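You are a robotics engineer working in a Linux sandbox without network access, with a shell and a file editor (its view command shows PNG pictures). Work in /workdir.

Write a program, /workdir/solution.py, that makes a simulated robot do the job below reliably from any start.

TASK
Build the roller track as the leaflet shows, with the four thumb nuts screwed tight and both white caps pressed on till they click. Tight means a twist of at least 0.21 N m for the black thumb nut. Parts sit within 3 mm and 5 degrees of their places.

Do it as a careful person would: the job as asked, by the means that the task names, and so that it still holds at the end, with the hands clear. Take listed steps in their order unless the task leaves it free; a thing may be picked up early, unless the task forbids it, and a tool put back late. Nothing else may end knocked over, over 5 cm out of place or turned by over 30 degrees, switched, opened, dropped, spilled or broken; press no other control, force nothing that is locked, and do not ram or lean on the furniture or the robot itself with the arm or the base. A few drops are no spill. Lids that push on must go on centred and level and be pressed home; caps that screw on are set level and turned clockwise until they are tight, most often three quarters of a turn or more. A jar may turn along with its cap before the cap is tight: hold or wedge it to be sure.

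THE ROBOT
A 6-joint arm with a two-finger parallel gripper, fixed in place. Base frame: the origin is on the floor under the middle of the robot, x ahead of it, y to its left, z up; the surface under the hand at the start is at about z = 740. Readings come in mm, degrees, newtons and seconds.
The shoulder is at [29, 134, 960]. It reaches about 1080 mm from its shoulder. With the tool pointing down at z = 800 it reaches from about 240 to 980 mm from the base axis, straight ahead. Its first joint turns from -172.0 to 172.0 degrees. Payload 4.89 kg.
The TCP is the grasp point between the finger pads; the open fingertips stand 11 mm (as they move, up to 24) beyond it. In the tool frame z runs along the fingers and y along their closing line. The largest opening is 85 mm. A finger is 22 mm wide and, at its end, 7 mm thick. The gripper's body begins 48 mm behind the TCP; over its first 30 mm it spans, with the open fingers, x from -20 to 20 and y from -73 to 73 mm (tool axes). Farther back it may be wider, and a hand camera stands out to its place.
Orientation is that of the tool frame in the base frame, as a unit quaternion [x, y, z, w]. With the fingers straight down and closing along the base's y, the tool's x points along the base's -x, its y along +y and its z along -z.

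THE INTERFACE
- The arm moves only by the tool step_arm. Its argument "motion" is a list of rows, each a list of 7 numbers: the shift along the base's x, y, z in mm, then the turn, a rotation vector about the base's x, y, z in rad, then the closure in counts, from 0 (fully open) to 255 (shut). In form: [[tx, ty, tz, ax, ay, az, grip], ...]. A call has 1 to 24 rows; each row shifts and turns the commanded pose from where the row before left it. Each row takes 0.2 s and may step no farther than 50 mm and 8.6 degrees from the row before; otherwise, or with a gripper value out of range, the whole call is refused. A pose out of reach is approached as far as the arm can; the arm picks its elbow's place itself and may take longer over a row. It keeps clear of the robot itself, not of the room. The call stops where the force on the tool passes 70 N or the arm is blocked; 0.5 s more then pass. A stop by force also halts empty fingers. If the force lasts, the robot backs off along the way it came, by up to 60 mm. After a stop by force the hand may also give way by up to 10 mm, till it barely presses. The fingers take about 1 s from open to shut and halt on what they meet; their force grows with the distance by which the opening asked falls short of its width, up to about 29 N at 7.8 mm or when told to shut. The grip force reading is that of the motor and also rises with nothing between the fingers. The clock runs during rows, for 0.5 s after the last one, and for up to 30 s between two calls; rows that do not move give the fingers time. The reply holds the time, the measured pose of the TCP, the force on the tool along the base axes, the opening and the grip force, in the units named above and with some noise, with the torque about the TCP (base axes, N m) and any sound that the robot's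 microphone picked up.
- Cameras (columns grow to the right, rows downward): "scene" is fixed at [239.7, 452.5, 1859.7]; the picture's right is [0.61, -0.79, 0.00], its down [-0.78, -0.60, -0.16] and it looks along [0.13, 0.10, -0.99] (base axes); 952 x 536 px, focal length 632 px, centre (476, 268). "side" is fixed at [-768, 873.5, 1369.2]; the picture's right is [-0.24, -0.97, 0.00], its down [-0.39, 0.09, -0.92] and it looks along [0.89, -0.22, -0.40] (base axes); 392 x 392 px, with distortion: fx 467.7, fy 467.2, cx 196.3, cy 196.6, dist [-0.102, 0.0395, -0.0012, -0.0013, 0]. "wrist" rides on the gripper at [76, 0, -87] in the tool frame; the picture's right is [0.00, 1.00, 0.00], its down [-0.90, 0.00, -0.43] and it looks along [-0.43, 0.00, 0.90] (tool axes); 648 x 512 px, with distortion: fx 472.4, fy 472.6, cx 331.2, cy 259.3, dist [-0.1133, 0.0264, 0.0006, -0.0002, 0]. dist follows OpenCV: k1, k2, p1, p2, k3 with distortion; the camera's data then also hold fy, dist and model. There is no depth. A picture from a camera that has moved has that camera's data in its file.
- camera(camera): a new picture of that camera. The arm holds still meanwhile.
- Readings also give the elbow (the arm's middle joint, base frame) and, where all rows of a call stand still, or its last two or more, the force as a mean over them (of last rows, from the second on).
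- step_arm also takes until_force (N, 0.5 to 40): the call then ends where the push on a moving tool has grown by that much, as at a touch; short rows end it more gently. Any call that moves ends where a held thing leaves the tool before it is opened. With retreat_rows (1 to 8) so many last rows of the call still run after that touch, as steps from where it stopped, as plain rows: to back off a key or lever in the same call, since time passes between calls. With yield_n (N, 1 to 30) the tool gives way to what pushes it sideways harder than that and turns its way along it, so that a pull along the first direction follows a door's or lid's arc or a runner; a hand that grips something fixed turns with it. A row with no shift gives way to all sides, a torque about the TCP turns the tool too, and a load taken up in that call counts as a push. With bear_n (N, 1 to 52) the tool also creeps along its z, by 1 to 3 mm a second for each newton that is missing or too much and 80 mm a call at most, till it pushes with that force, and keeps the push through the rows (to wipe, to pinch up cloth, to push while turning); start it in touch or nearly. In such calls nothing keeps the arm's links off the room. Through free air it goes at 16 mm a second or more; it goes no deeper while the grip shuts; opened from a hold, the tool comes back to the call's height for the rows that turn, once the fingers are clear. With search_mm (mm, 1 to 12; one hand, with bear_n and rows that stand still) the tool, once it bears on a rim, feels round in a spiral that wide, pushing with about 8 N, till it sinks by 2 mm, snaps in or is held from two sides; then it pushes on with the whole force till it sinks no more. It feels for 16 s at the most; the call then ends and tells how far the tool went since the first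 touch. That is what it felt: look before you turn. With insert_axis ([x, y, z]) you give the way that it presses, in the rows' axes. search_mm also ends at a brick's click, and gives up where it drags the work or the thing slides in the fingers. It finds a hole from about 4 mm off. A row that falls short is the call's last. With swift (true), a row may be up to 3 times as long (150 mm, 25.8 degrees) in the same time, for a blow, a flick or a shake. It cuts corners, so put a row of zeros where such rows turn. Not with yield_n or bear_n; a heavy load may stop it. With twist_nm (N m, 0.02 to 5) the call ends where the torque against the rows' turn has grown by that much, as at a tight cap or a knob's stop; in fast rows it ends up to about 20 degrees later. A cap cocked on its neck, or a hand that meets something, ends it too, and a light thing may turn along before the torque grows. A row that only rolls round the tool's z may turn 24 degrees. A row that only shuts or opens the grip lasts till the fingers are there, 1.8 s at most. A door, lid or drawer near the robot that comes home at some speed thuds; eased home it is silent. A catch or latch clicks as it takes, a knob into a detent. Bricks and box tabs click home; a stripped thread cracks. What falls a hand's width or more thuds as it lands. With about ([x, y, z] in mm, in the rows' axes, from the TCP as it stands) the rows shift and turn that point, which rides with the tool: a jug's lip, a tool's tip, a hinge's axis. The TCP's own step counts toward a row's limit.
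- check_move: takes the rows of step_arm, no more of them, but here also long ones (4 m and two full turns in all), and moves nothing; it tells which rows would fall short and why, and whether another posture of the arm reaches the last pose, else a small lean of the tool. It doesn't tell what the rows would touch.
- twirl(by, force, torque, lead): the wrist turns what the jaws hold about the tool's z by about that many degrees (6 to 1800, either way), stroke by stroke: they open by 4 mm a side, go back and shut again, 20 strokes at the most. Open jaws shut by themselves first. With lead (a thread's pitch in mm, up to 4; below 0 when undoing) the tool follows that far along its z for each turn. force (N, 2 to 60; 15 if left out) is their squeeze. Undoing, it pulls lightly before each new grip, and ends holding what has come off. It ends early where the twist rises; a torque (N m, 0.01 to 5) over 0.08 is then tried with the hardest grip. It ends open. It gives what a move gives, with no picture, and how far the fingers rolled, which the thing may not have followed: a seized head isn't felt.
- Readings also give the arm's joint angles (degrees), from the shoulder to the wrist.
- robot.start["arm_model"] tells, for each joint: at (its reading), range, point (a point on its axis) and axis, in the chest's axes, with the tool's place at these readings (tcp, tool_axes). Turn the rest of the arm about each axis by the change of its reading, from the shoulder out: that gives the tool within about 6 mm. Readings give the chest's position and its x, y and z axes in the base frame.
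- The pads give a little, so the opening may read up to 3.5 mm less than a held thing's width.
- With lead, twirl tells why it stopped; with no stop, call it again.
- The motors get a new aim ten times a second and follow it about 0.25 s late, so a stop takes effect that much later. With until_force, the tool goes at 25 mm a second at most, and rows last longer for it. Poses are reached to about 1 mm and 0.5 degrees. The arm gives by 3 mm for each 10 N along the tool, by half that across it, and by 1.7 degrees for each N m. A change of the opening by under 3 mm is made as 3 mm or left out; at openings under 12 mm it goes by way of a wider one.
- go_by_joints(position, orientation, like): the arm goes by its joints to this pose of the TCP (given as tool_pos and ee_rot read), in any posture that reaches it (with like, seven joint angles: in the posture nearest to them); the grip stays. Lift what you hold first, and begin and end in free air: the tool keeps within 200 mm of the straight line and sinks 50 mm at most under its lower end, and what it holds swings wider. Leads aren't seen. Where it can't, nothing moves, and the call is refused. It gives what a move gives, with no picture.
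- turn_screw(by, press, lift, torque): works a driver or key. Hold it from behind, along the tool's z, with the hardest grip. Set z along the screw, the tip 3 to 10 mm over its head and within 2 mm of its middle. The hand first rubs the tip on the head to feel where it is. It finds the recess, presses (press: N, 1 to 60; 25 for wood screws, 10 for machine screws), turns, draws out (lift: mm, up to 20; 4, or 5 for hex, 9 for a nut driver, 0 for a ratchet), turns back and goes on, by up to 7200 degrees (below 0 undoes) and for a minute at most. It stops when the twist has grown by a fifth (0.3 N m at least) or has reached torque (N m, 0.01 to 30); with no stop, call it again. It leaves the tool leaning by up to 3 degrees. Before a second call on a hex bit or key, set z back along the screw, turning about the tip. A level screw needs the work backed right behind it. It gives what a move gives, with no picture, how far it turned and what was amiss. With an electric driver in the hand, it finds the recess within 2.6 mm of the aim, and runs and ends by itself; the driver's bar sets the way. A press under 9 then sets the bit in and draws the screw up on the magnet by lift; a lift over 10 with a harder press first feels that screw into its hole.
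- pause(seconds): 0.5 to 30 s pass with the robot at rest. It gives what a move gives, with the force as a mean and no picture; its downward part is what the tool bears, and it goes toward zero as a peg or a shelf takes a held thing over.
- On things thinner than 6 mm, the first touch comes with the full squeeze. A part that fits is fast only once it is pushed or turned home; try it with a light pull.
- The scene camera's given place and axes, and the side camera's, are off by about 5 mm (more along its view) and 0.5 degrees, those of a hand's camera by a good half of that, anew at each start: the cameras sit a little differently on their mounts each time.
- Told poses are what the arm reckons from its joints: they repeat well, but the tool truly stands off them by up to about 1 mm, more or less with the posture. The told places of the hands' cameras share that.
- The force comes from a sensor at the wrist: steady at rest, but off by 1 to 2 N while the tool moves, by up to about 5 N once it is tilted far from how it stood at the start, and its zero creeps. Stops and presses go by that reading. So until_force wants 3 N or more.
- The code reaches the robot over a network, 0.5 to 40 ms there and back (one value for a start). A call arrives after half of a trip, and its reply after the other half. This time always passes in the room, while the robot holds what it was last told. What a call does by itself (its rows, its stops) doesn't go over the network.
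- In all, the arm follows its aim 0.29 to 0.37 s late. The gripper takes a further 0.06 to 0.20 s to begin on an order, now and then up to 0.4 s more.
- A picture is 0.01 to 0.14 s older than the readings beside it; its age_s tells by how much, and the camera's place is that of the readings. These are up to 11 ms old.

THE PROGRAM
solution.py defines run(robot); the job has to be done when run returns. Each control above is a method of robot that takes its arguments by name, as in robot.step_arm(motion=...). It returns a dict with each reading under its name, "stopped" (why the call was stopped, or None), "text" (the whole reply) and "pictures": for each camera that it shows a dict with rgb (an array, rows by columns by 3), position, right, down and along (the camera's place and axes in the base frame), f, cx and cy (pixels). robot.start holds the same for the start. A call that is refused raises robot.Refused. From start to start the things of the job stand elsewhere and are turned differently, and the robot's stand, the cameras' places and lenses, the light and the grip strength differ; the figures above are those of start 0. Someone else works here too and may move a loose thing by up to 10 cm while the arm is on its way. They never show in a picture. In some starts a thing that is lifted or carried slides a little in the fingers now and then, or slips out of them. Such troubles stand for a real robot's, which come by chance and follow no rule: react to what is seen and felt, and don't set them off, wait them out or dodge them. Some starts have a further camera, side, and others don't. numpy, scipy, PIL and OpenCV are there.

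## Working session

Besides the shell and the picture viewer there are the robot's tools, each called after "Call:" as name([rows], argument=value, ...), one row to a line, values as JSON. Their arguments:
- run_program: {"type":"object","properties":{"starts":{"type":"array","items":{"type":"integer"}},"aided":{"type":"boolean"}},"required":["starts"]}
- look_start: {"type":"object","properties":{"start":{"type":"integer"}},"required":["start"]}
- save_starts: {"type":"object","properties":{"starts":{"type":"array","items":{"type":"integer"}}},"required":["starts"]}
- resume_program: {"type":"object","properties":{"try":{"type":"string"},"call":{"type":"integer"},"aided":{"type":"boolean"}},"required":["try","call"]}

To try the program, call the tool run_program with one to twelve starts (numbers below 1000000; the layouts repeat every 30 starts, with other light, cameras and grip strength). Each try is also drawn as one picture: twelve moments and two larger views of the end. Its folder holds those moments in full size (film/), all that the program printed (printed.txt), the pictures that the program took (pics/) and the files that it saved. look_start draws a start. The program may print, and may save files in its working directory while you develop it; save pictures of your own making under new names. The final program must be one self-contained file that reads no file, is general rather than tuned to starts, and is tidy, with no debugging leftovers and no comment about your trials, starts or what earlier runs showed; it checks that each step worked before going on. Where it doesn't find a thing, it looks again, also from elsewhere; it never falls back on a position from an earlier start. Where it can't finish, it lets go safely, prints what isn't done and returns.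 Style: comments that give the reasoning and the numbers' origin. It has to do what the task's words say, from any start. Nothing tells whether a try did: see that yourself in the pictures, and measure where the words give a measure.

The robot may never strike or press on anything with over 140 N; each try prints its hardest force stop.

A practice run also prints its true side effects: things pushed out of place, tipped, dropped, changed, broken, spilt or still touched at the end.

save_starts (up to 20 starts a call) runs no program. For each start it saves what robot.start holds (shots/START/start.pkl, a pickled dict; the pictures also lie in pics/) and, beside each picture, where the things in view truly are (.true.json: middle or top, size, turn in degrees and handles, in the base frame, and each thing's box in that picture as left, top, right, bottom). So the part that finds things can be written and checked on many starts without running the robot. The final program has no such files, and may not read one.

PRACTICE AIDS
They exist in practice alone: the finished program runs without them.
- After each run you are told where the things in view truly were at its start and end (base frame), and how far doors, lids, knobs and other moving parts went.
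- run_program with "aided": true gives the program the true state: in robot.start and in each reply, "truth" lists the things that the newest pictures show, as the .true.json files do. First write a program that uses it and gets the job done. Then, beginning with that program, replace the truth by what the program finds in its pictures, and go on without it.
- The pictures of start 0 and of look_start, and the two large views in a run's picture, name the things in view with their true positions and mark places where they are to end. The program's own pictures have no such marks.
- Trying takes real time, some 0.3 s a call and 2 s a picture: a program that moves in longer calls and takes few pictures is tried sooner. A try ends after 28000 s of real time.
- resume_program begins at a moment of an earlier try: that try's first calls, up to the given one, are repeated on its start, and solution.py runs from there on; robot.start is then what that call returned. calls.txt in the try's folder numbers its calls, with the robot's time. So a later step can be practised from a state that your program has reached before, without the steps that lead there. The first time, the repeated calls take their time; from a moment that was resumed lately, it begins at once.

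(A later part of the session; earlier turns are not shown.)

```bash
cd /workdir; cat > dev/vis.py <<'E'
import itertools
import cv2
import numpy as np
from scipy.spatial.transform import Rotation

X, Y, Z = np.eye(3)
CAMERA_AT = np.array([76.4, 0.05, -86.7])
CAMERA_AXES = np.array([[0, -0.90266, -0.43036], [1, 0, 0], [0, -0.43036, 0.90266]])

def unit(v):
    return v / np.linalg.norm(v, axis=-1, keepdims=True)

def turn(axis, degrees):
    return Rotation.from_rotvec(np.asarray(axis, float) * np.radians(degrees)).as_matrix()

def nudge(degrees):
    return Rotation.from_rotvec(np.radians(degrees)).as_matrix()

def angle(a, b):
    return np.degrees(np.arccos(np.clip(a @ b, -1, 1)))

class Pose:
    def __init__(self, p=(0, 0, 0), R=np.eye(3)):
        self.p, self.R = np.array(p, float), np.array(R, float)
    def __call__(self, points):
        return np.asarray(points, float) @ self.R.T + self.p
    def __matmul__(self, other):
        return Pose(self(other.p), self.R @ other.R)
    def inv(self):
        return Pose(-self.R.T @ self.p, self.R.T)
    def shifted(self, by):
        return Pose(self.p + by, self.R)

def box(xs, ys, zs):
    return np.array(list(itertools.product(xs, ys, zs)), float)

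def ring(radius, z, n=24, at=(0, 0)):
    a = np.arange(n) * 2 * np.pi / n
    return np.column_stack([at[0] + radius * np.cos(a), at[1] + radius * np.sin(a), np.full(n, z)])

def rectangle(half_x, half_y, z):
    return np.array([[half_x, half_y, z], [-half_x, half_y, z], [-half_x, -half_y, z], [half_x, -half_y, z]], float)

def tip_length(opening):
    return 24.5 - 57.15 + np.sqrt(57.15 ** 2 - (opening / 2 - 6.1) ** 2)

def finger_hulls(opening):
    h, t = opening / 2, tip_length(opening)
    pad = box((-11, 11), (h, h + 7), (t - 38, t))
    back = np.vstack([box((-8, 8), (h + 7, h + 12), (t - 5,)), box((-8, 8), (h + 7, h + 16), (t - 38,))])
    joint = box((-20, 20), (h + 1, h + 19), (t - 52, t - 36))
    link = np.vstack([box((-20, 20), (h + 3, h + 33), (t - 46,)), box((-20, 20), (8, 52 + h / 2), (-85,))])
    return [hull * [1, side, 1] for side in (1, -1) for hull in (pad, back, joint, link)]

class View:
    def __init__(self, picture, opening=None, mount=Pose()):
        self.rgb = picture["rgb"].astype(np.float32)
        u, _, vt = np.linalg.svd(np.column_stack([picture["right"], picture["down"], picture["along"]]))
        self.told = Pose(picture["position"], u @ vt)
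        self.tool = self.told @ Pose(CAMERA_AT, CAMERA_AXES).inv()
        self.f = np.array([picture["f"], picture.get("fy", picture["f"])])
        self.c = np.array([picture["cx"], picture["cy"]])
        self.dist = np.array(picture.get("dist", np.zeros(5)), float)
        self.opening = opening
        self.set_mount(mount)

    def set_mount(self, mount, margin=4):
        self.pose = self.told @ mount
        self.free = np.zeros(self.rgb.shape[:2], np.uint8)
        self.free[3:-3, 3:-3] = 1
        if self.opening is not None:
            for hull in finger_hulls(self.opening):
                outline = cv2.convexHull(self.project(self.tool(hull)).astype(np.int32))
                cv2.fillConvexPoly(self.free, outline, 0)
                cv2.polylines(self.free, [outline], True, 0, 2 * margin)

    def flat(self, points, pose=None):
        pose = pose or self.pose
        d = (points - pose.p) @ pose.R
        return d[..., :2] / np.maximum(d[..., 2:], 1.0)

    def project(self, points, pose=None):
        x, y = np.moveaxis(self.flat(points, pose), -1, 0)
        k1, k2, p1, p2, k3 = self.dist
        r2 = np.minimum(x * x + y * y, 2.0)
        g = 1 + r2 * (k1 + r2 * (k2 + r2 * k3))
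        bent = [x * g + 2 * p1 * x * y + p2 * (r2 + 2 * x * x), y * g + p1 * (r2 + 2 * y * y) + 2 * p2 * x * y]
        return np.stack(bent, -1) * self.f + self.c

    def rays(self, pixels):
        pixels = np.asarray(pixels, float)
        K = np.array([[self.f[0], 0, self.c[0]], [0, self.f[1], self.c[1]], [0, 0, 1]])
        flat = cv2.undistortPointsIter(pixels.reshape(-1, 1, 2), K, self.dist, None, None, (3, 20, 1e-8))
        flat = flat.reshape(pixels.shape)
        return np.concatenate([flat, np.ones(pixels.shape[:-1] + (1,))], -1) @ self.pose.R.T

    def on_level(self, pixels, z):
        rays = self.rays(pixels)
        return self.pose.p + rays * ((z - self.pose.p[2]) / rays[..., 2:])

def sample(image, pixels):
    pixels = pixels.astype(np.float32)
    return cv2.remap(image, pixels[..., 0], pixels[..., 1], cv2.INTER_LINEAR)

def along_outline(view, pose, corners, spacing):
    """Points about every `spacing` px round a closed outline, their pixels and outward normals."""
    px = view.project(pose(corners))
    ahead = np.roll(corners, -1, 0) - corners
    ends = np.concatenate([[0], np.cumsum(np.linalg.norm(np.roll(px, -1, 0) - px, axis=1) + 1e-9)])
    n = int(np.clip(ends[-1] / spacing, 16, 600))
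    s = (np.arange(n) + 0.5) * ends[-1] / n
    i = np.searchsorted(ends, s) - 1
    points = corners[i] + ahead[i] * ((s - ends[i]) / (ends[i + 1] - ends[i]))[:, None]
    pixels = view.project(pose(points))
    tangent = unit(view.project(pose(points + 0.1 * unit(ahead[i]))) - pixels + 1e-12)
    area = cv2.contourArea(view.flat(pose(corners)).astype(np.float32), oriented=True)
    return points, pixels, tangent[:, ::-1] * [1, -1] * np.sign(area)

def find_edges(view, image, pixels, normals, reach, least, signed):
    """Sub-pixel place of the strongest step across each normal."""
    steps = np.arange(-reach - 1.5, reach + 1.6, 0.5)
    line = pixels[:, None] + steps[None, :, None] * normals[:, None]
    side = (normals[:, ::-1] * [1, -1])[:, None]
    profile = sum(sample(image, line + k * side) for k in (-1.2, 0, 1.2)) / 3
    slope = profile[:, :-4] - profile[:, 4:]
    slope = slope if signed else np.linalg.norm(slope, axis=-1)
    at = steps[2:-2]
    k = np.argmax(slope[:, 1:-1] * (1 - 0.3 * (at[1:-1] / reach) ** 2), 1) + 1
    rows = np.arange(len(k))
    a, b, c = slope[rows, k - 1], slope[rows, k], slope[rows, k + 1]
    offset = at[k] + 0.5 * np.clip(0.5 * (c - a) / np.maximum(2 * b - a - c, 1e-6), -1, 1)
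    found = pixels + offset[:, None] * normals
    seen = (sample(view.free, np.stack([pixels, found], 1)) > 0).all(1)
    good = seen & (b > least) & (b >= 0.97 * np.maximum(a, c))
    return found, seen, good

def solve(residuals, n, scale, prior=None, rounds=4):
    """Gauss-Newton with Cauchy weights from x = 0; prior holds the expected spread of each x."""
    x = np.zeros(n)
    hold = np.diag(1e-4 * np.ones(n) if prior is None else 1 / np.asarray(prior, float) ** 2)
    r = residuals(x)
    J = np.column_stack([(residuals(1e-3 * e) - r) / 1e-3 for e in np.eye(n)])
    for _ in range(rounds):
        e = r + J @ x
        w = 1 / (1 + (e / scale) ** 2)
        x = x - np.linalg.solve(J.T @ (J * w[:, None]) + hold, J.T @ (w * e) + hold @ x)
    return x
E
cat > dev/util.py <<'E'
import pickle,sys,glob,json
sys.path.insert(0,'/workdir/dev')
from vis import *
np.set_printoptions(suppress=True,precision=2,linewidth=180)
def load(f,opening=85.2,mount=Pose()):
    p,r=pickle.load(open(f,'rb')); return View(p,opening,mount)
def canvas(v,sc=2,g=0.7):
    return cv2.resize((255*(v.rgb[...,::-1]/255)**g).astype(np.uint8),None,fx=sc,fy=sc,interpolation=cv2.INTER_CUBIC)
def dots(im,q,col,sc=2,r=1):
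    for x,y in q:
        if abs(x)<2000 and abs(y)<2000: cv2.circle(im,(int(((x+.5)*sc-.5)*16),int(((y+.5)*sc-.5)*16)),r*16,col,-1,cv2.LINE_AA,4)
def save(f,ims,cols):
    ims=[np.ascontiguousarray(i[::-1,::-1]) for i in ims]
    while len(ims)%cols: ims.append(ims[0]*0)
    cv2.imwrite(f,np.vstack([np.hstack(ims[i:i+cols]) for i in range(0,len(ims),cols)]))
E
cat > /tmp/cal.py <<'E'
import sys; sys.path.insert(0,'/workdir/dev')
from util import *
def green(v):
    l=np.log(cv2.GaussianBlur(v.rgb,(0,0),1.0)+8); return np.clip(l[...,1]-np.maximum(l[...,0],l[...,2]-0.0)*0.5-0.5*l[...,0],-0.05,0.4)
def calib(d,show=False,free=True):
    x,y,yaw=pickle.load(open(d+'/frame.pk','rb'))
    views=[load(f) for f in sorted(glob.glob(d+'/[spnmb]?.pkl'))]
    G=[green(v) for v in views]
    plate=Pose((x,y,766),turn(Z,yaw)); mount=Pose(); dims=np.array([156,100,430,430,110,230,-14.])
    def shapes(dm): return [(rectangle(dm[0],dm[1],0),-1),(np.array([[dm[2],dm[4],dm[6]],[-dm[3],dm[4],dm[6]],[-dm[3],-dm[5],dm[6]],[dm[2],-dm[5],dm[6]]]),1)]
    for reach in (35,20,10,5,3,2,2):
        obs=[]
        for v,g in zip(views,G):
            v.set_mount(mount,margin=15 if reach>5 else 5)
            for k,(c,sg) in enumerate(shapes(dims)):
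                P,q,n=along_outline(v,plate,c,5)
                keep=(np.abs(q-v.c)<v.c).all(1)&(np.linalg.norm(v.flat(plate(P)),axis=1)<1)
                if k==0:   # only where the top edge is the outline
                    out=np.where((np.abs(P[:,0])>dims[0]-.01)[:,None],X*np.sign(P[:,:1]),Y*np.sign(P[:,1:2]))
                    facing=((plate.inv()(v.pose.p)-P)*out).sum(1)
                    keep&=facing<-5
                if keep.sum()<3: continue
                P,q,n=P[keep],q[keep],n[keep]
                f,seen,good=find_edges(v,g*sg,q,n,reach,0.05,True) if reach>3 else find_edges(v,v.rgb,q,n,reach,6,False)
                lo,hi=c.min(0),c.max(0); w=(P-lo)/np.maximum(hi-lo,1e-9)
                obs.append((v,k,w[good],f[good],n[good]))
        def upd(x): return Pose(plate.p+x[:3],turn(Z,x[3])@plate.R), mount@Pose(x[4:7],nudge(x[7:10])), dims+x[10:]
        def res(x):
            pl,m,dm=upd(x); S=shapes(dm)
            return np.concatenate([((v.project(pl(S[k][0].min(0)+w*np.ptp(S[k][0],axis=0)),v.told@m)-f)*n).sum(1) for v,k,w,f,n in obs])
        fr=reach<6
        x=solve(res,17,max(reach/5,0.4),prior=[50,50,5 if fr else .01,5,*[3]*3,*[.3]*3,*[3 if fr else .01]*7],rounds=8)
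        r=res(x); plate,mount,dims=upd(x)
    uv=turn(Z,-45).T@plate.p
    print(d[-7:],uv,np.degrees(np.arctan2(plate.R[1,0],plate.R[0,0])).round(2),'m',mount.p,np.degrees(Rotation.from_matrix(mount.R).as_rotvec()),dims,len(r),np.median(abs(r)).round(2))
    if show:
        ims=[]
        for v in views[2:8]:
            im=canvas(v,1); im[v.free==0]//=2
            for o in obs:
                if o[0] is v: dots(im,o[3],(0,0,255),1)
            ims.append(im)
        save('/tmp/a.png',ims,3)
    return plate,mount
if __name__=='__main__':
    out={}
    for i,d in enumerate(sorted(glob.glob('/workdir/runs/004_*'))): out[d]=calib(d,i==0)
    pickle.dump(out,open('/tmp/cal.pk','wb'))
E
time python3 /tmp/cal.py
```

```text
_start0 [-50.66 760.86 765.76] -44.95 m [ 5.37 -0.95 -3.02] [-0.22  0.13 -0.14] [155.44 101.   429.91 429.21 111.45 228.24 -13.64] 2937 0.26
_start1 [ -0.23 908.07 765.04] -44.96 m [ 0.51 -2.01 -3.68] [ 0.25 -0.25 -0.3 ] [155.44  97.69 429.99 429.46 114.54 224.93 -13.39] 2763 0.14
start10 [-100.09  707.86  765.05] -45.04 m [-0.74  0.61 -6.68] [-0.33  0.01  0.27] [155.33  97.37 430.03 429.33 114.71 224.65 -13.72] 3083 0.22
start12 [-50.63 810.68 765.66] -44.97 m [-0.29 -1.14  4.67] [-0.08  0.13  0.12] [155.15 100.27 429.7  429.26 111.37 227.6  -13.88] 2913 0.16
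start16 [-100.4   757.7   764.79] -44.97 m [ 1.79 -0.66  1.8 ] [-0.29 -0.15 -0.15] [156.01  97.58 429.82 429.85 114.7  224.51 -13.43] 2940 0.18
start20 [ -0.34 861.58 765.76] -45.05 m [-1.99  2.4   0.12] [-0.02  0.18 -0.1 ] [155.38 100.6  429.8  429.45 111.61 227.66 -14.2 ] 2883 0.18
start21 [-99.08 810.57 766.34] -45.06 m [-3.14  1.7  -1.32] [0.16 0.23 0.04] [155.3   99.29 429.82 429.59 112.62 226.9  -14.22] 2611 0.23
start25 [-50.26 861.72 765.05] -44.97 m [ 0.47 -3.43  4.33] [-0.21  0.25  0.03] [156.11 101.33 429.82 429.98 111.19 228.57 -13.72] 2760 0.21
start27 [-50.45 712.66 765.25] -45.0 m [-1.3   0.82 -1.05] [-0.15 -0.01  0.  ] [155.81 101.75 430.51 429.8  110.46 229.14 -13.02] 3044 0.26
_start3 [  0.72 811.95 764.29] -45.06 m [-0.28 -0.81  3.15] [ 0.18 -0.2  -0.05] [155.72 101.99 429.88 429.29 110.42 229.09 -13.72] 2793 0.18
_start7 [-49.96 865.04 765.92] -45.02 m [ 2.22  1.11 -0.58] [ 0.02 -0.01 -0.14] [155.1  104.86 429.81 429.79 107.39 232.13 -14.71] 2535 0.25
_start9 [ 49.62 908.31 766.69] -44.99 m [-2.98  1.72  5.62] [ 0.26  0.14 -0.09] [155.29  97.56 429.62 429.83 114.88 224.76 -14.04] 2635 0.15
real	0m11.398s
user	0m10.994s
sys	0m0.363s
```

View /tmp/a.png

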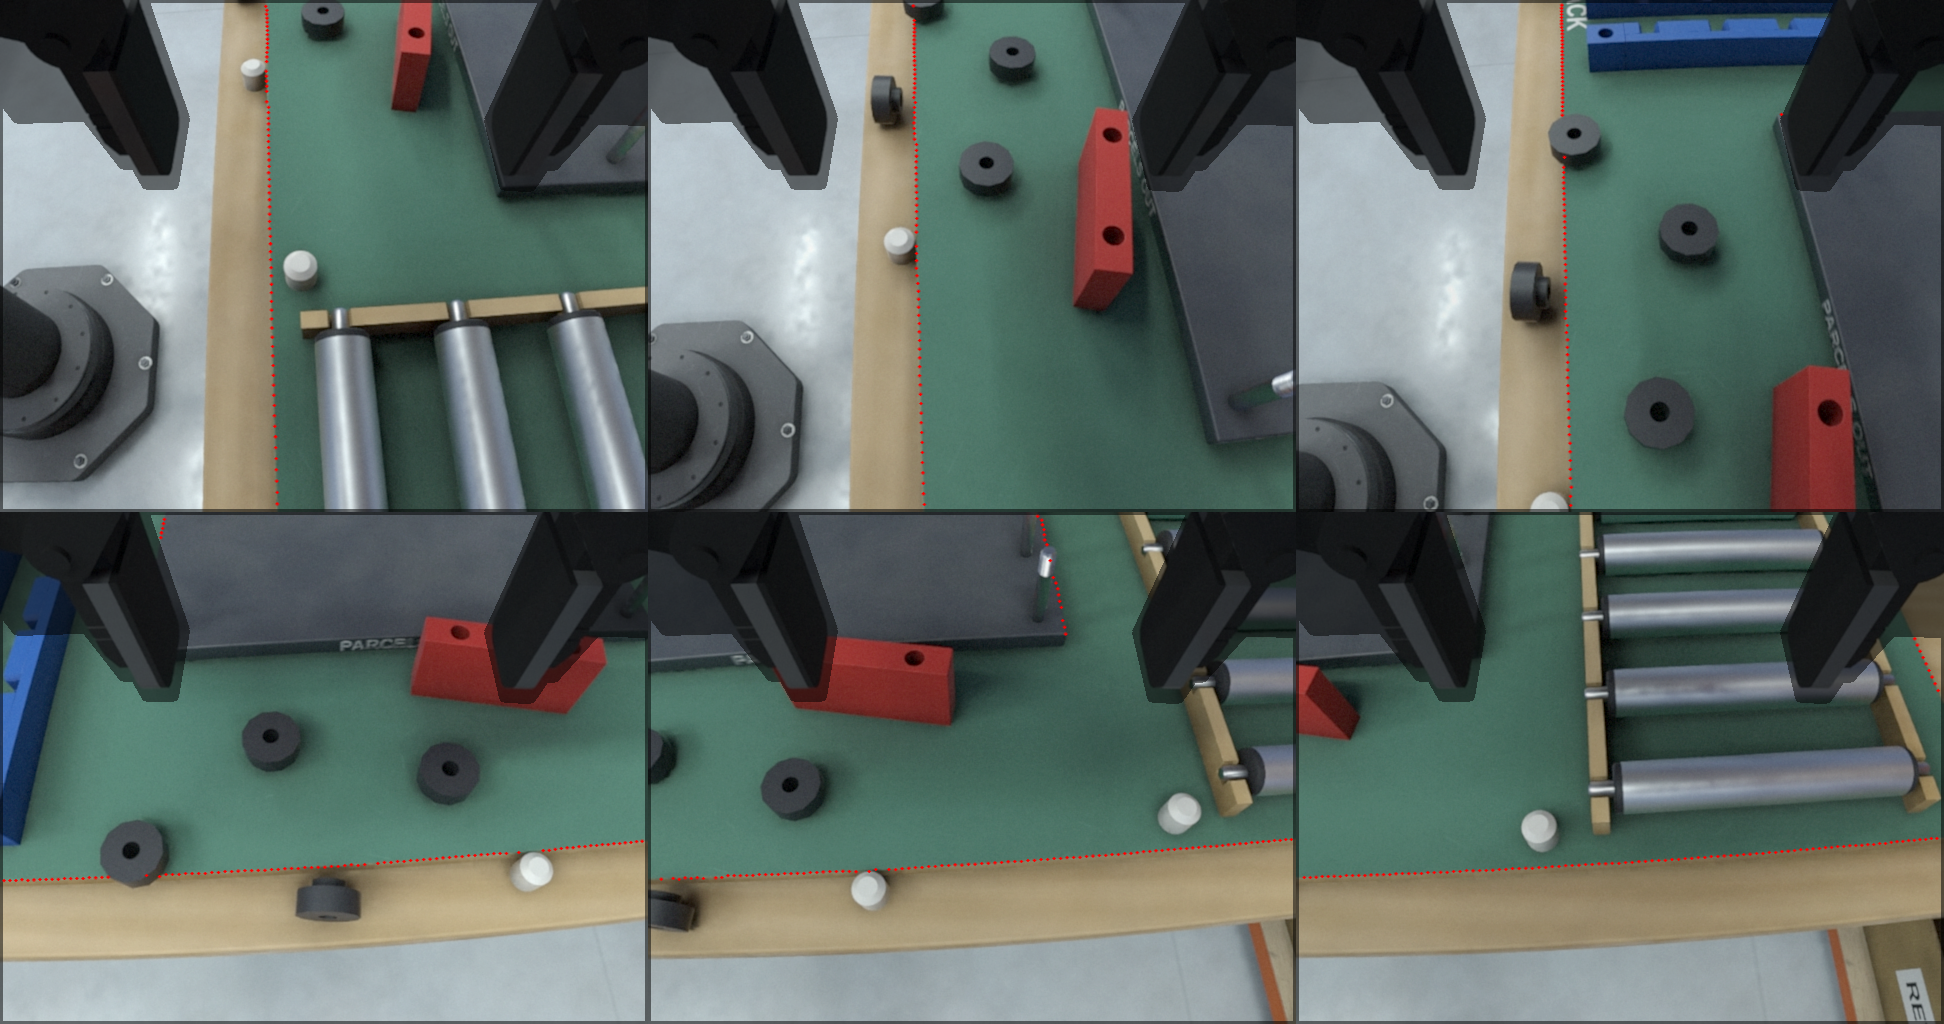

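```bash
cd /workdir; sed -i 's/dims=np.array(\[156,100,430,430,110,230,-14.\])/dims=np.array([155.5,98,430,430,115,225,-14.])/' /tmp/cal.py; python3 /tmp/cal.py
cat > /tmp/b.py <<'E'
import sys; sys.path.insert(0,'/workdir/dev')
from util import *
C=pickle.load(open('/tmp/cal.pk','rb'))
plate,mount=C['/workdir/runs/004_start0']
def rect(f,u0,u1,v0,v1,z,sc=8,g=0.6):
    v=load('/workdir/runs/003_start0/'+f,mount=mount)
    U,V=np.meshgrid(np.arange(u0,u1,1/sc),np.arange(v1,v0,-1/sc))
    q=v.project(plate(np.dstack([U,V,np.full(U.shape,z-766.)]))).astype(np.float32)
    im=cv2.remap(v.rgb,q[...,0],q[...,1],cv2.INTER_CUBIC); im=np.ascontiguousarray((255*(np.clip(im,0,255)/255)**g).astype(np.uint8)[...,::-1])
    for u in range(-(-u0//10)*10,u1,10):
        cv2.line(im,((u-u0)*sc,0),((u-u0)*sc,12),(0,0,255)); cv2.putText(im,str(u),((u-u0)*sc-12,24),0,.4,(0,0,255))
        for w in range(-(-v0//10)*10,v1,10): cv2.circle(im,((u-u0)*sc,(v1-w)*sc),1,(0,0,255),-1)
    for w in range(-(-v0//10)*10,v1,10): cv2.putText(im,str(w),(0,(v1-w)*sc+4),0,.4,(0,0,255))
    return im
cv2.imwrite('/tmp/a.png',np.hstack([rect('pins.pkl',120,170,-110,110,820,6),rect('pins2.pkl',120,170,-110,110,820,6),rect('rail2.pkl',-290,-205,-220,0,776,6),rect('rail.pkl',-290,-205,-220,0,776,6)]))
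E
python3 /tmp/b.py
```

```text
_start0 [-50.71 757.47 765.02] -44.95 m [ 5.28 -1.13 -2.47] [-0.23  0.13 -0.13] [155.54  97.64 429.97 429.09 114.84 224.78 -13.35] 3140 0.26
_start1 [ -0.23 908.07 765.04] -44.96 m [ 0.51 -2.02 -3.69] [ 0.25 -0.25 -0.3 ] [155.43  97.68 429.99 429.47 114.54 224.93 -13.39] 2760 0.14
start10 [-100.09  707.84  765.07] -45.04 m [-0.75  0.6  -6.65] [-0.33  0.01  0.27] [155.3   97.33 430.04 429.31 114.73 224.62 -13.77] 3105 0.23
start12 [-50.71 807.52 765.26] -44.97 m [-0.33 -1.14  4.82] [-0.07  0.13  0.12] [155.3   97.16 429.77 429.17 114.51 224.41 -13.59] 3070 0.16
start16 [-100.4  757.7  764.8] -44.97 m [ 1.8  -0.67  1.8 ] [-0.29 -0.16 -0.15] [156.    97.58 429.83 429.85 114.71 224.51 -13.43] 2940 0.18
start20 [ -0.39 858.21 765.65] -45.05 m [-1.98  2.45  0.14] [-0.01  0.18 -0.1 ] [155.44  97.26 429.82 429.46 114.94 224.3  -14.09] 3066 0.18
start21 [-99.   808.18 766.59] -45.06 m [-3.18  1.53 -1.01] [0.16 0.24 0.05] [155.14  96.85 429.65 429.76 114.97 224.53 -14.83] 2849 0.24
start25 [-50.22 857.97 765.37] -44.97 m [ 0.5  -3.48  4.3 ] [-0.22  0.25  0.03] [155.91  97.51 429.77 430.06 114.94 224.85 -14.06] 2831 0.2
start27 [-50.41 708.51 765.74] -45.0 m [-1.22  0.93 -1.23] [-0.14 -0.02 -0.  ] [155.67  97.49 430.46 429.86 114.6  225.02 -13.35] 3201 0.22
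_start3 [  0.73 807.48 764.64] -45.06 m [-0.19 -0.78  2.91] [ 0.19 -0.21 -0.05] [155.61  97.5  429.86 429.34 114.91 224.66 -13.92] 3007 0.19
_start7 [-50.05 857.65 765.1 ] -45.02 m [ 2.16  1.13 -0.53] [ 0.02 -0.   -0.14] [155.57  97.57 429.87 429.72 114.75 224.72 -13.91] 2561 0.24
_start9 [ 49.62 908.31 766.69] -44.99 m [-2.98  1.72  5.62] [ 0.26  0.14 -0.09] [155.29  97.57 429.62 429.87 114.88 224.76 -14.04] 2629 0.15
```

View /tmp/a.png

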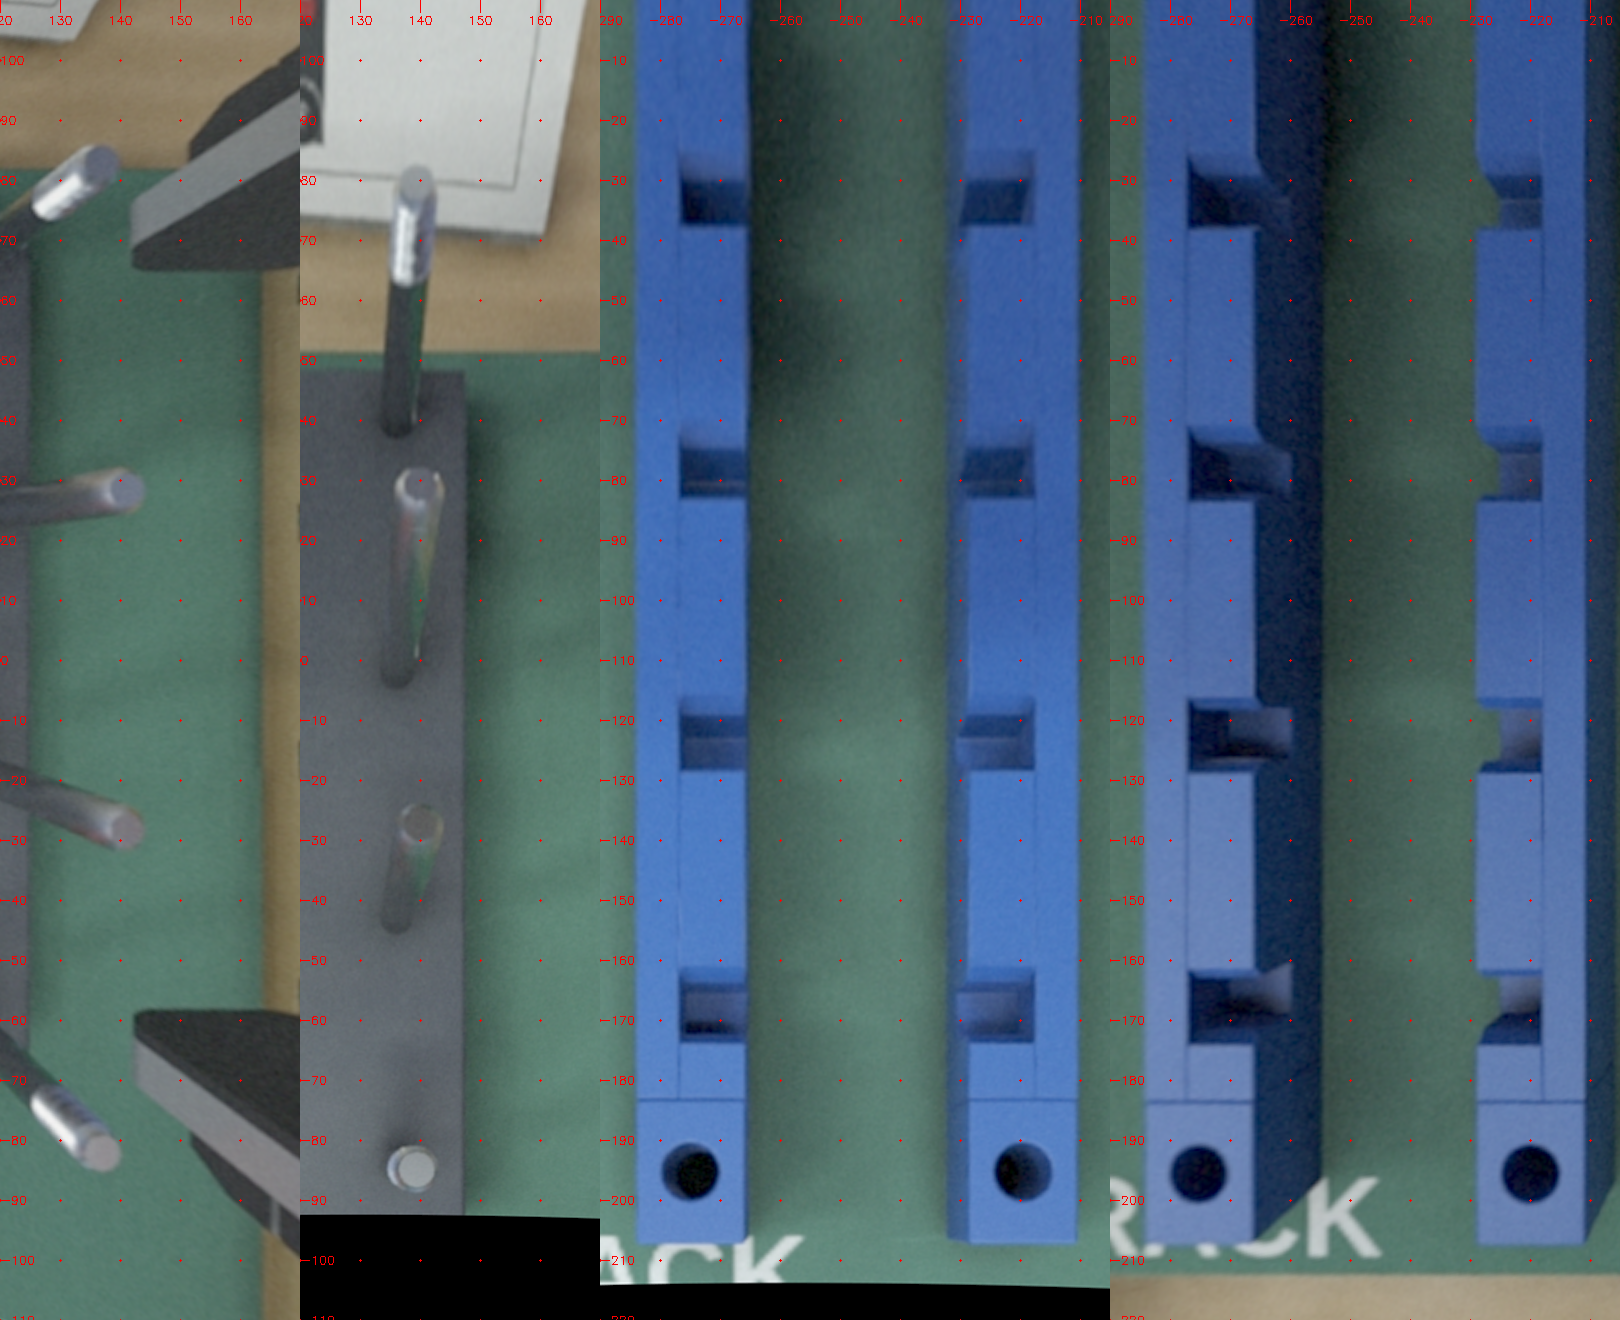

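```bash
cd /workdir; cat > /tmp/b.py <<'E'
import sys; sys.path.insert(0,'/workdir/dev')
from util import *
C=pickle.load(open('/tmp/cal.pk','rb'))
def silhouette(v,pose,verts):
    idx=cv2.convexHull(v.flat(pose(verts)).astype(np.float32),returnPoints=False).ravel(); return idx
def fitshape(views,pose,make,x0,reaches=(5,3,2,2),prior=None,show=None):
    # make(x)-> list of (verts,is_hull)
    x0=np.array(x0,float)
    for reach in reaches:
        obs=[]
        for v in views:
            for k,(V,h) in enumerate(make(x0)):
                idx=silhouette(v,pose,V) if h else np.arange(len(V))
                c=V[idx]; P,q,n=along_outline(v,pose,c,1.5)
                ok=(np.abs(q-v.c)<v.c).all(1)&(np.linalg.norm(v.flat(pose(P)),axis=1)<1)
                if ok.sum()<5: continue
                P,q,n=P[ok],q[ok],n[ok]
                a=c; b=np.roll(c,-1,0); t=np.clip(((P[:,None]-a)*(b-a)).sum(-1)/((b-a)**2).sum(-1),0,1)
                i=np.linalg.norm(a+t[...,None]*(b-a)-P[:,None],axis=-1).argmin(1); t=t[np.arange(len(i)),i]
                f,seen,g=find_edges(v,v.rgb,q,n,reach,6,False)
                obs.append((v,k,idx[i][g],np.roll(idx,-1)[i][g],t[g,None],f[g],n[g]))
        def res(x):
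            S=make(x0+x)
            return np.concatenate([((v.project(pose(S[k][0][i]*(1-t)+S[k][0][j]*t))-f)*n).sum(1) for v,k,i,j,t,f,n in obs])
        x=solve(res,len(x0),0.5,prior,rounds=8); r=res(x); x0=x0+x
    return x0,len(r),np.median(abs(r)),obs
if __name__=='__main__':
  for name,at,h in [('NR',(140,-85),53),('FR',(140,85),53),('NL',(-140,-85),53),('FL',(-140,85),53),('pinN',(140,-28),55),('pinF',(140,28),55)]:
    out=[]
    for d,(plate,mount) in C.items():
        views=[load(f,mount=mount) for f in sorted(glob.glob(d+'/[spnm]?.pkl'))]
        if d.endswith('t0'): views+=[load(f'/workdir/runs/003_start0/{n}.pkl',mount=mount) for n in ('pins','pins2','roll','plate','rail2')]
        mk=lambda x:[(np.vstack([ring(x[3],x[2]-14,at=x[:2]),ring(x[3],x[2]-1,at=x[:2]),ring(x[3]-1,x[2],at=x[:2])]),True)]
        mk2=lambda x:[(np.vstack([ring(x[3],2,at=x[:2]),ring(x[3],x[2]-1,at=x[:2]),ring(x[3]-1,x[2],at=x[:2])]),True)]
        x,n,m,_=fitshape(views,plate,mk2,[*at,h,4],prior=[3,3,3,1]); out.append(x)
    print(name,np.median(out,0),np.std(out,0),out[0])
E
python3 /tmp/b.py
```

```text
NR [140.18 -84.88  48.27   3.94] [0.22 0.18 0.53 0.04] [140.18 -85.09  49.08   3.93]
FR [140.28  84.71  48.79   3.76] [0.22 0.38 0.9  0.15] [139.96  85.22  48.86   4.02]
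NL [-139.88  -84.92   48.11    3.96] [0.25 0.16 0.82 0.06] [-139.88  -84.99   49.06    3.91]
FL [-139.74   84.32   49.66    3.39] [0.44 0.3  2.72 0.3 ] [-139.66   84.34   49.64    3.38]
pinN [140.18 -27.97  52.77   4.01] [0.21 0.12 1.09 0.06] [140.01 -27.97  54.99   4.  ]
pinF [140.21  27.87  54.61   3.99] [0.17 0.14 0.25 0.1 ] [140.01  28.12  55.06   3.98]
```

```bash
cd /workdir; ls; ls dev runs; cat dev/vis.py; cat dev/util.py; cat dev/base.py
```

```text
dev
pics
runs
shots
solution.py
start0
dev:
__pycache__
base.py
crop.py
geo.py
mont.py
rect.py
util.py
vis.py

runs:
003_start0
004_start0
004_start1
004_start10
004_start12
004_start16
004_start20
004_start21
004_start25
004_start27
004_start3
004_start7
004_start9
005_start0
006_start0
import itertools
import cv2
import numpy as np
from scipy.spatial.transform import Rotation

X, Y, Z = np.eye(3)
CAMERA_AT = np.array([76.4, 0.05, -86.7])
CAMERA_AXES = np.array([[0, -0.90266, -0.43036], [1, 0, 0], [0, -0.43036, 0.90266]])

def unit(v):
    return v / np.linalg.norm(v, axis=-1, keepdims=True)

def turn(axis, degrees):
    return Rotation.from_rotvec(np.asarray(axis, float) * np.radians(degrees)).as_matrix()

def nudge(degrees):
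    return Rotation.from_rotvec(np.radians(degrees)).as_matrix()

def angle(a, b):
    return np.degrees(np.arccos(np.clip(a @ b, -1, 1)))

class Pose:
    def __init__(self, p=(0, 0, 0), R=np.eye(3)):
        self.p, self.R = np.array(p, float), np.array(R, float)
    def __call__(self, points):
        return np.asarray(points, float) @ self.R.T + self.p
    def __matmul__(self, other):
        return Pose(self(other.p), self.R @ other.R)
    def inv(self):
        return Pose(-self.R.T @ self.p, self.R.T)
    def shifted(self, by):
        return Pose(self.p + by, self.R)

def box(xs, ys, zs):
    return np.array(list(itertools.product(xs, ys, zs)), float)

def ring(radius, z, n=24, at=(0, 0)):
    a = np.arange(n) * 2 * np.pi / n
    return np.column_stack([at[0] + radius * np.cos(a), at[1] + radius * np.sin(a), np.full(n, z)])

def rectangle(half_x, half_y, z):
    return np.array([[half_x, half_y, z], [-half_x, half_y, z], [-half_x, -half_y, z], [half_x, -half_y, z]], float)

def tip_length(opening):
    return 24.5 - 57.15 + np.sqrt(57.15 ** 2 - (opening / 2 - 6.1) ** 2)

def finger_hulls(opening):
    h, t = opening / 2, tip_length(opening)
    pad = box((-11, 11), (h, h + 7), (t - 38, t))
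    back = np.vstack([box((-8, 8), (h + 7, h + 12), (t - 5,)), box((-8, 8), (h + 7, h + 16), (t - 38,))])
    joint = box((-20, 20), (h + 1, h + 19), (t - 52, t - 36))
    link = np.vstack([box((-20, 20), (h + 3, h + 33), (t - 46,)), box((-20, 20), (8, 52 + h / 2), (-85,))])
    return [hull * [1, side, 1] for side in (1, -1) for hull in (pad, back, joint, link)]

class View:
    def __init__(self, picture, opening=None, mount=Pose()):
        self.rgb = picture["rgb"].astype(np.float32)
        u, _, vt = np.linalg.svd(np.column_stack([picture["right"], picture["down"], picture["along"]]))
        self.told = Pose(picture["position"], u @ vt)
        self.tool = self.told @ Pose(CAMERA_AT, CAMERA_AXES).inv()
        self.f = np.array([picture["f"], picture.get("fy", picture["f"])])
        self.c = np.array([picture["cx"], picture["cy"]])
        self.dist = np.array(picture.get("dist", np.zeros(5)), float)
        self.opening = opening
        self.set_mount(mount)

    def set_mount(self, mount, margin=4):
        self.pose = self.told @ mount
        self.free = np.zeros(self.rgb.shape[:2], np.uint8)
        self.free[3:-3, 3:-3] = 1
        if self.opening is not None:
            for hull in finger_hulls(self.opening):
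                outline = cv2.convexHull(self.project(self.tool(hull)).astype(np.int32))
                cv2.fillConvexPoly(self.free, outline, 0)
                cv2.polylines(self.free, [outline], True, 0, 2 * margin)

    def flat(self, points, pose=None):
        pose = pose or self.pose
        d = (points - pose.p) @ pose.R
        return d[..., :2] / np.maximum(d[..., 2:], 1.0)

    def project(self, points, pose=None):
        x, y = np.moveaxis(self.flat(points, pose), -1, 0)
        k1, k2, p1, p2, k3 = self.dist
        r2 = np.minimum(x * x + y * y, 2.0)
        g = 1 + r2 * (k1 + r2 * (k2 + r2 * k3))
        bent = [x * g + 2 * p1 * x * y + p2 * (r2 + 2 * x * x), y * g + p1 * (r2 + 2 * y * y) + 2 * p2 * x * y]
        return np.stack(bent, -1) * self.f + self.c

    def rays(self, pixels):
        pixels = np.asarray(pixels, float)
        K = np.array([[self.f[0], 0, self.c[0]], [0, self.f[1], self.c[1]], [0, 0, 1]])
        flat = cv2.undistortPointsIter(pixels.reshape(-1, 1, 2), K, self.dist, None, None, (3, 20, 1e-8))
        flat = flat.reshape(pixels.shape)
        return np.concatenate([flat, np.ones(pixels.shape[:-1] + (1,))], -1) @ self.pose.R.T

    def on_level(self, pixels, z):
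        rays = self.rays(pixels)
        return self.pose.p + rays * ((z - self.pose.p[2]) / rays[..., 2:])

def sample(image, pixels):
    pixels = pixels.astype(np.float32)
    return cv2.remap(image, pixels[..., 0], pixels[..., 1], cv2.INTER_LINEAR)

def along_outline(view, pose, corners, spacing):
    """Points about every `spacing` px round a closed outline, their pixels and outward normals."""
    px = view.project(pose(corners))
    ahead = np.roll(corners, -1, 0) - corners
    ends = np.concatenate([[0], np.cumsum(np.linalg.norm(np.roll(px, -1, 0) - px, axis=1) + 1e-9)])
    n = int(np.clip(ends[-1] / spacing, 16, 600))
    s = (np.arange(n) + 0.5) * ends[-1] / n
    i = np.searchsorted(ends, s) - 1
    points = corners[i] + ahead[i] * ((s - ends[i]) / (ends[i + 1] - ends[i]))[:, None]
    pixels = view.project(pose(points))
    tangent = unit(view.project(pose(points + 0.1 * unit(ahead[i]))) - pixels + 1e-12)
    area = cv2.contourArea(view.flat(pose(corners)).astype(np.float32), oriented=True)
    return points, pixels, tangent[:, ::-1] * [1, -1] * np.sign(area)

def find_edges(view, image, pixels, normals, reach, least, signed):
    """Sub-pixel place of the strongest step across each normal."""
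    steps = np.arange(-reach - 1.5, reach + 1.6, 0.5)
    line = pixels[:, None] + steps[None, :, None] * normals[:, None]
    side = (normals[:, ::-1] * [1, -1])[:, None]
    profile = sum(sample(image, line + k * side) for k in (-1.2, 0, 1.2)) / 3
    slope = profile[:, :-4] - profile[:, 4:]
    slope = slope if signed else np.linalg.norm(slope, axis=-1)
    at = steps[2:-2]
    k = np.argmax(slope[:, 1:-1] * (1 - 0.3 * (at[1:-1] / reach) ** 2), 1) + 1
    rows = np.arange(len(k))
    a, b, c = slope[rows, k - 1], slope[rows, k], slope[rows, k + 1]
    offset = at[k] + 0.5 * np.clip(0.5 * (c - a) / np.maximum(2 * b - a - c, 1e-6), -1, 1)
    found = pixels + offset[:, None] * normals
    seen = (sample(view.free, np.stack([pixels, found], 1)) > 0).all(1)
    good = seen & (b > least) & (b >= 0.97 * np.maximum(a, c))
    return found, seen, good

def solve(residuals, n, scale, prior=None, rounds=4):
    """Gauss-Newton with Cauchy weights from x = 0; prior holds the expected spread of each x."""
    x = np.zeros(n)
    hold = np.diag(1e-4 * np.ones(n) if prior is None else 1 / np.asarray(prior, float) ** 2)
    r = residuals(x)
    J = np.column_stack([(residuals(1e-3 * e) - r) / 1e-3 for e in np.eye(n)])
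    for _ in range(rounds):
        e = r + J @ x
        w = 1 / (1 + (e / scale) ** 2)
        x = x - np.linalg.solve(J.T @ (J * w[:, None]) + hold, J.T @ (w * e) + hold @ x)
    return x
import pickle,sys,glob,json
sys.path.insert(0,'/workdir/dev')
from vis import *
np.set_printoptions(suppress=True,precision=2,linewidth=180)
def load(f,opening=85.2,mount=Pose()):
    p,r=pickle.load(open(f,'rb')); return View(p,opening,mount)
def canvas(v,sc=2,g=0.7):
    return cv2.resize((255*(v.rgb[...,::-1]/255)**g).astype(np.uint8),None,fx=sc,fy=sc,interpolation=cv2.INTER_CUBIC)
def dots(im,q,col,sc=2,r=1):
    for x,y in q:
        if abs(x)<2000 and abs(y)<2000: cv2.circle(im,(int(((x+.5)*sc-.5)*16),int(((y+.5)*sc-.5)*16)),r*16,col,-1,cv2.LINE_AA,4)
def save(f,ims,cols):
    ims=[np.ascontiguousarray(i[::-1,::-1]) for i in ims]
    while len(ims)%cols: ims.append(ims[0]*0)
    cv2.imwrite(f,np.vstack([np.hstack(ims[i:i+cols]) for i in range(0,len(ims),cols)]))
import numpy as np, cv2, pickle, time
from scipy.spatial.transform import Rotation as Rot
def down(psi):
    p=np.radians(psi); c,s=np.cos(p),np.sin(p)
    return np.array([[-c,-s,0],[-s,c,0],[0,0,-1.]])
CAM=np.array([76,0,-87.])
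ALONG=np.array([-0.431,0,0.9023])
class Arm:
    def __init__(s,robot):
        s.r=robot; s.last=robot.start; s.p=np.array(s.last['tool_pos'],float); s.R=Rot.from_quat(s.last['ee_rot']).as_matrix(); s.g=0; s.n=0
    def rows(s,p,R,step=45,turn=8.0):
        d=np.array(p,float)-s.p; w=Rot.from_matrix(R@s.R.T).as_rotvec()
        n=int(max(1,np.ceil(np.linalg.norm(d)/step),np.ceil(np.degrees(np.linalg.norm(w))/turn)))
        return [[*(d/n),*(w/n),s.g] for _ in range(n)]
    def go(s,p,R=None,step=45,turn=8.0,show=False,**kw):
        R=s.R if R is None else R
        rows=s.rows(p,R,step,turn)
        for i in range(0,len(rows),24):
            s.last=s.r.step_arm(motion=[[float(x) for x in r] for r in rows[i:i+24]],**kw)
        s.p=np.array(p,float); s.R=R
        e=np.array(s.last['tool_pos'])-s.p
        if show or s.last['stopped'] or np.linalg.norm(e)>2: print('go',np.round(p,1),'err',e.round(1),s.last['text'])
        return s.last
    def pic(s,name,cam='wrist'):
        r=s.r.camera(camera=cam); p=r['pictures'][cam]
        pickle.dump((p,{k:v for k,v in r.items() if k!='pictures'}),open(f'{name}.pkl','wb'))
        return p
    def look(s,target,dist,psi,pitch=0):
        # pitch: 0 = tool straight down; -25.5 = camera straight down
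        R0=down(psi); R=Rot.from_rotvec(-R0[:,1]*np.radians(pitch)).as_matrix()@R0
        p=np.array(target)-R@ALONG*dist-R@CAM
        return p,R
```

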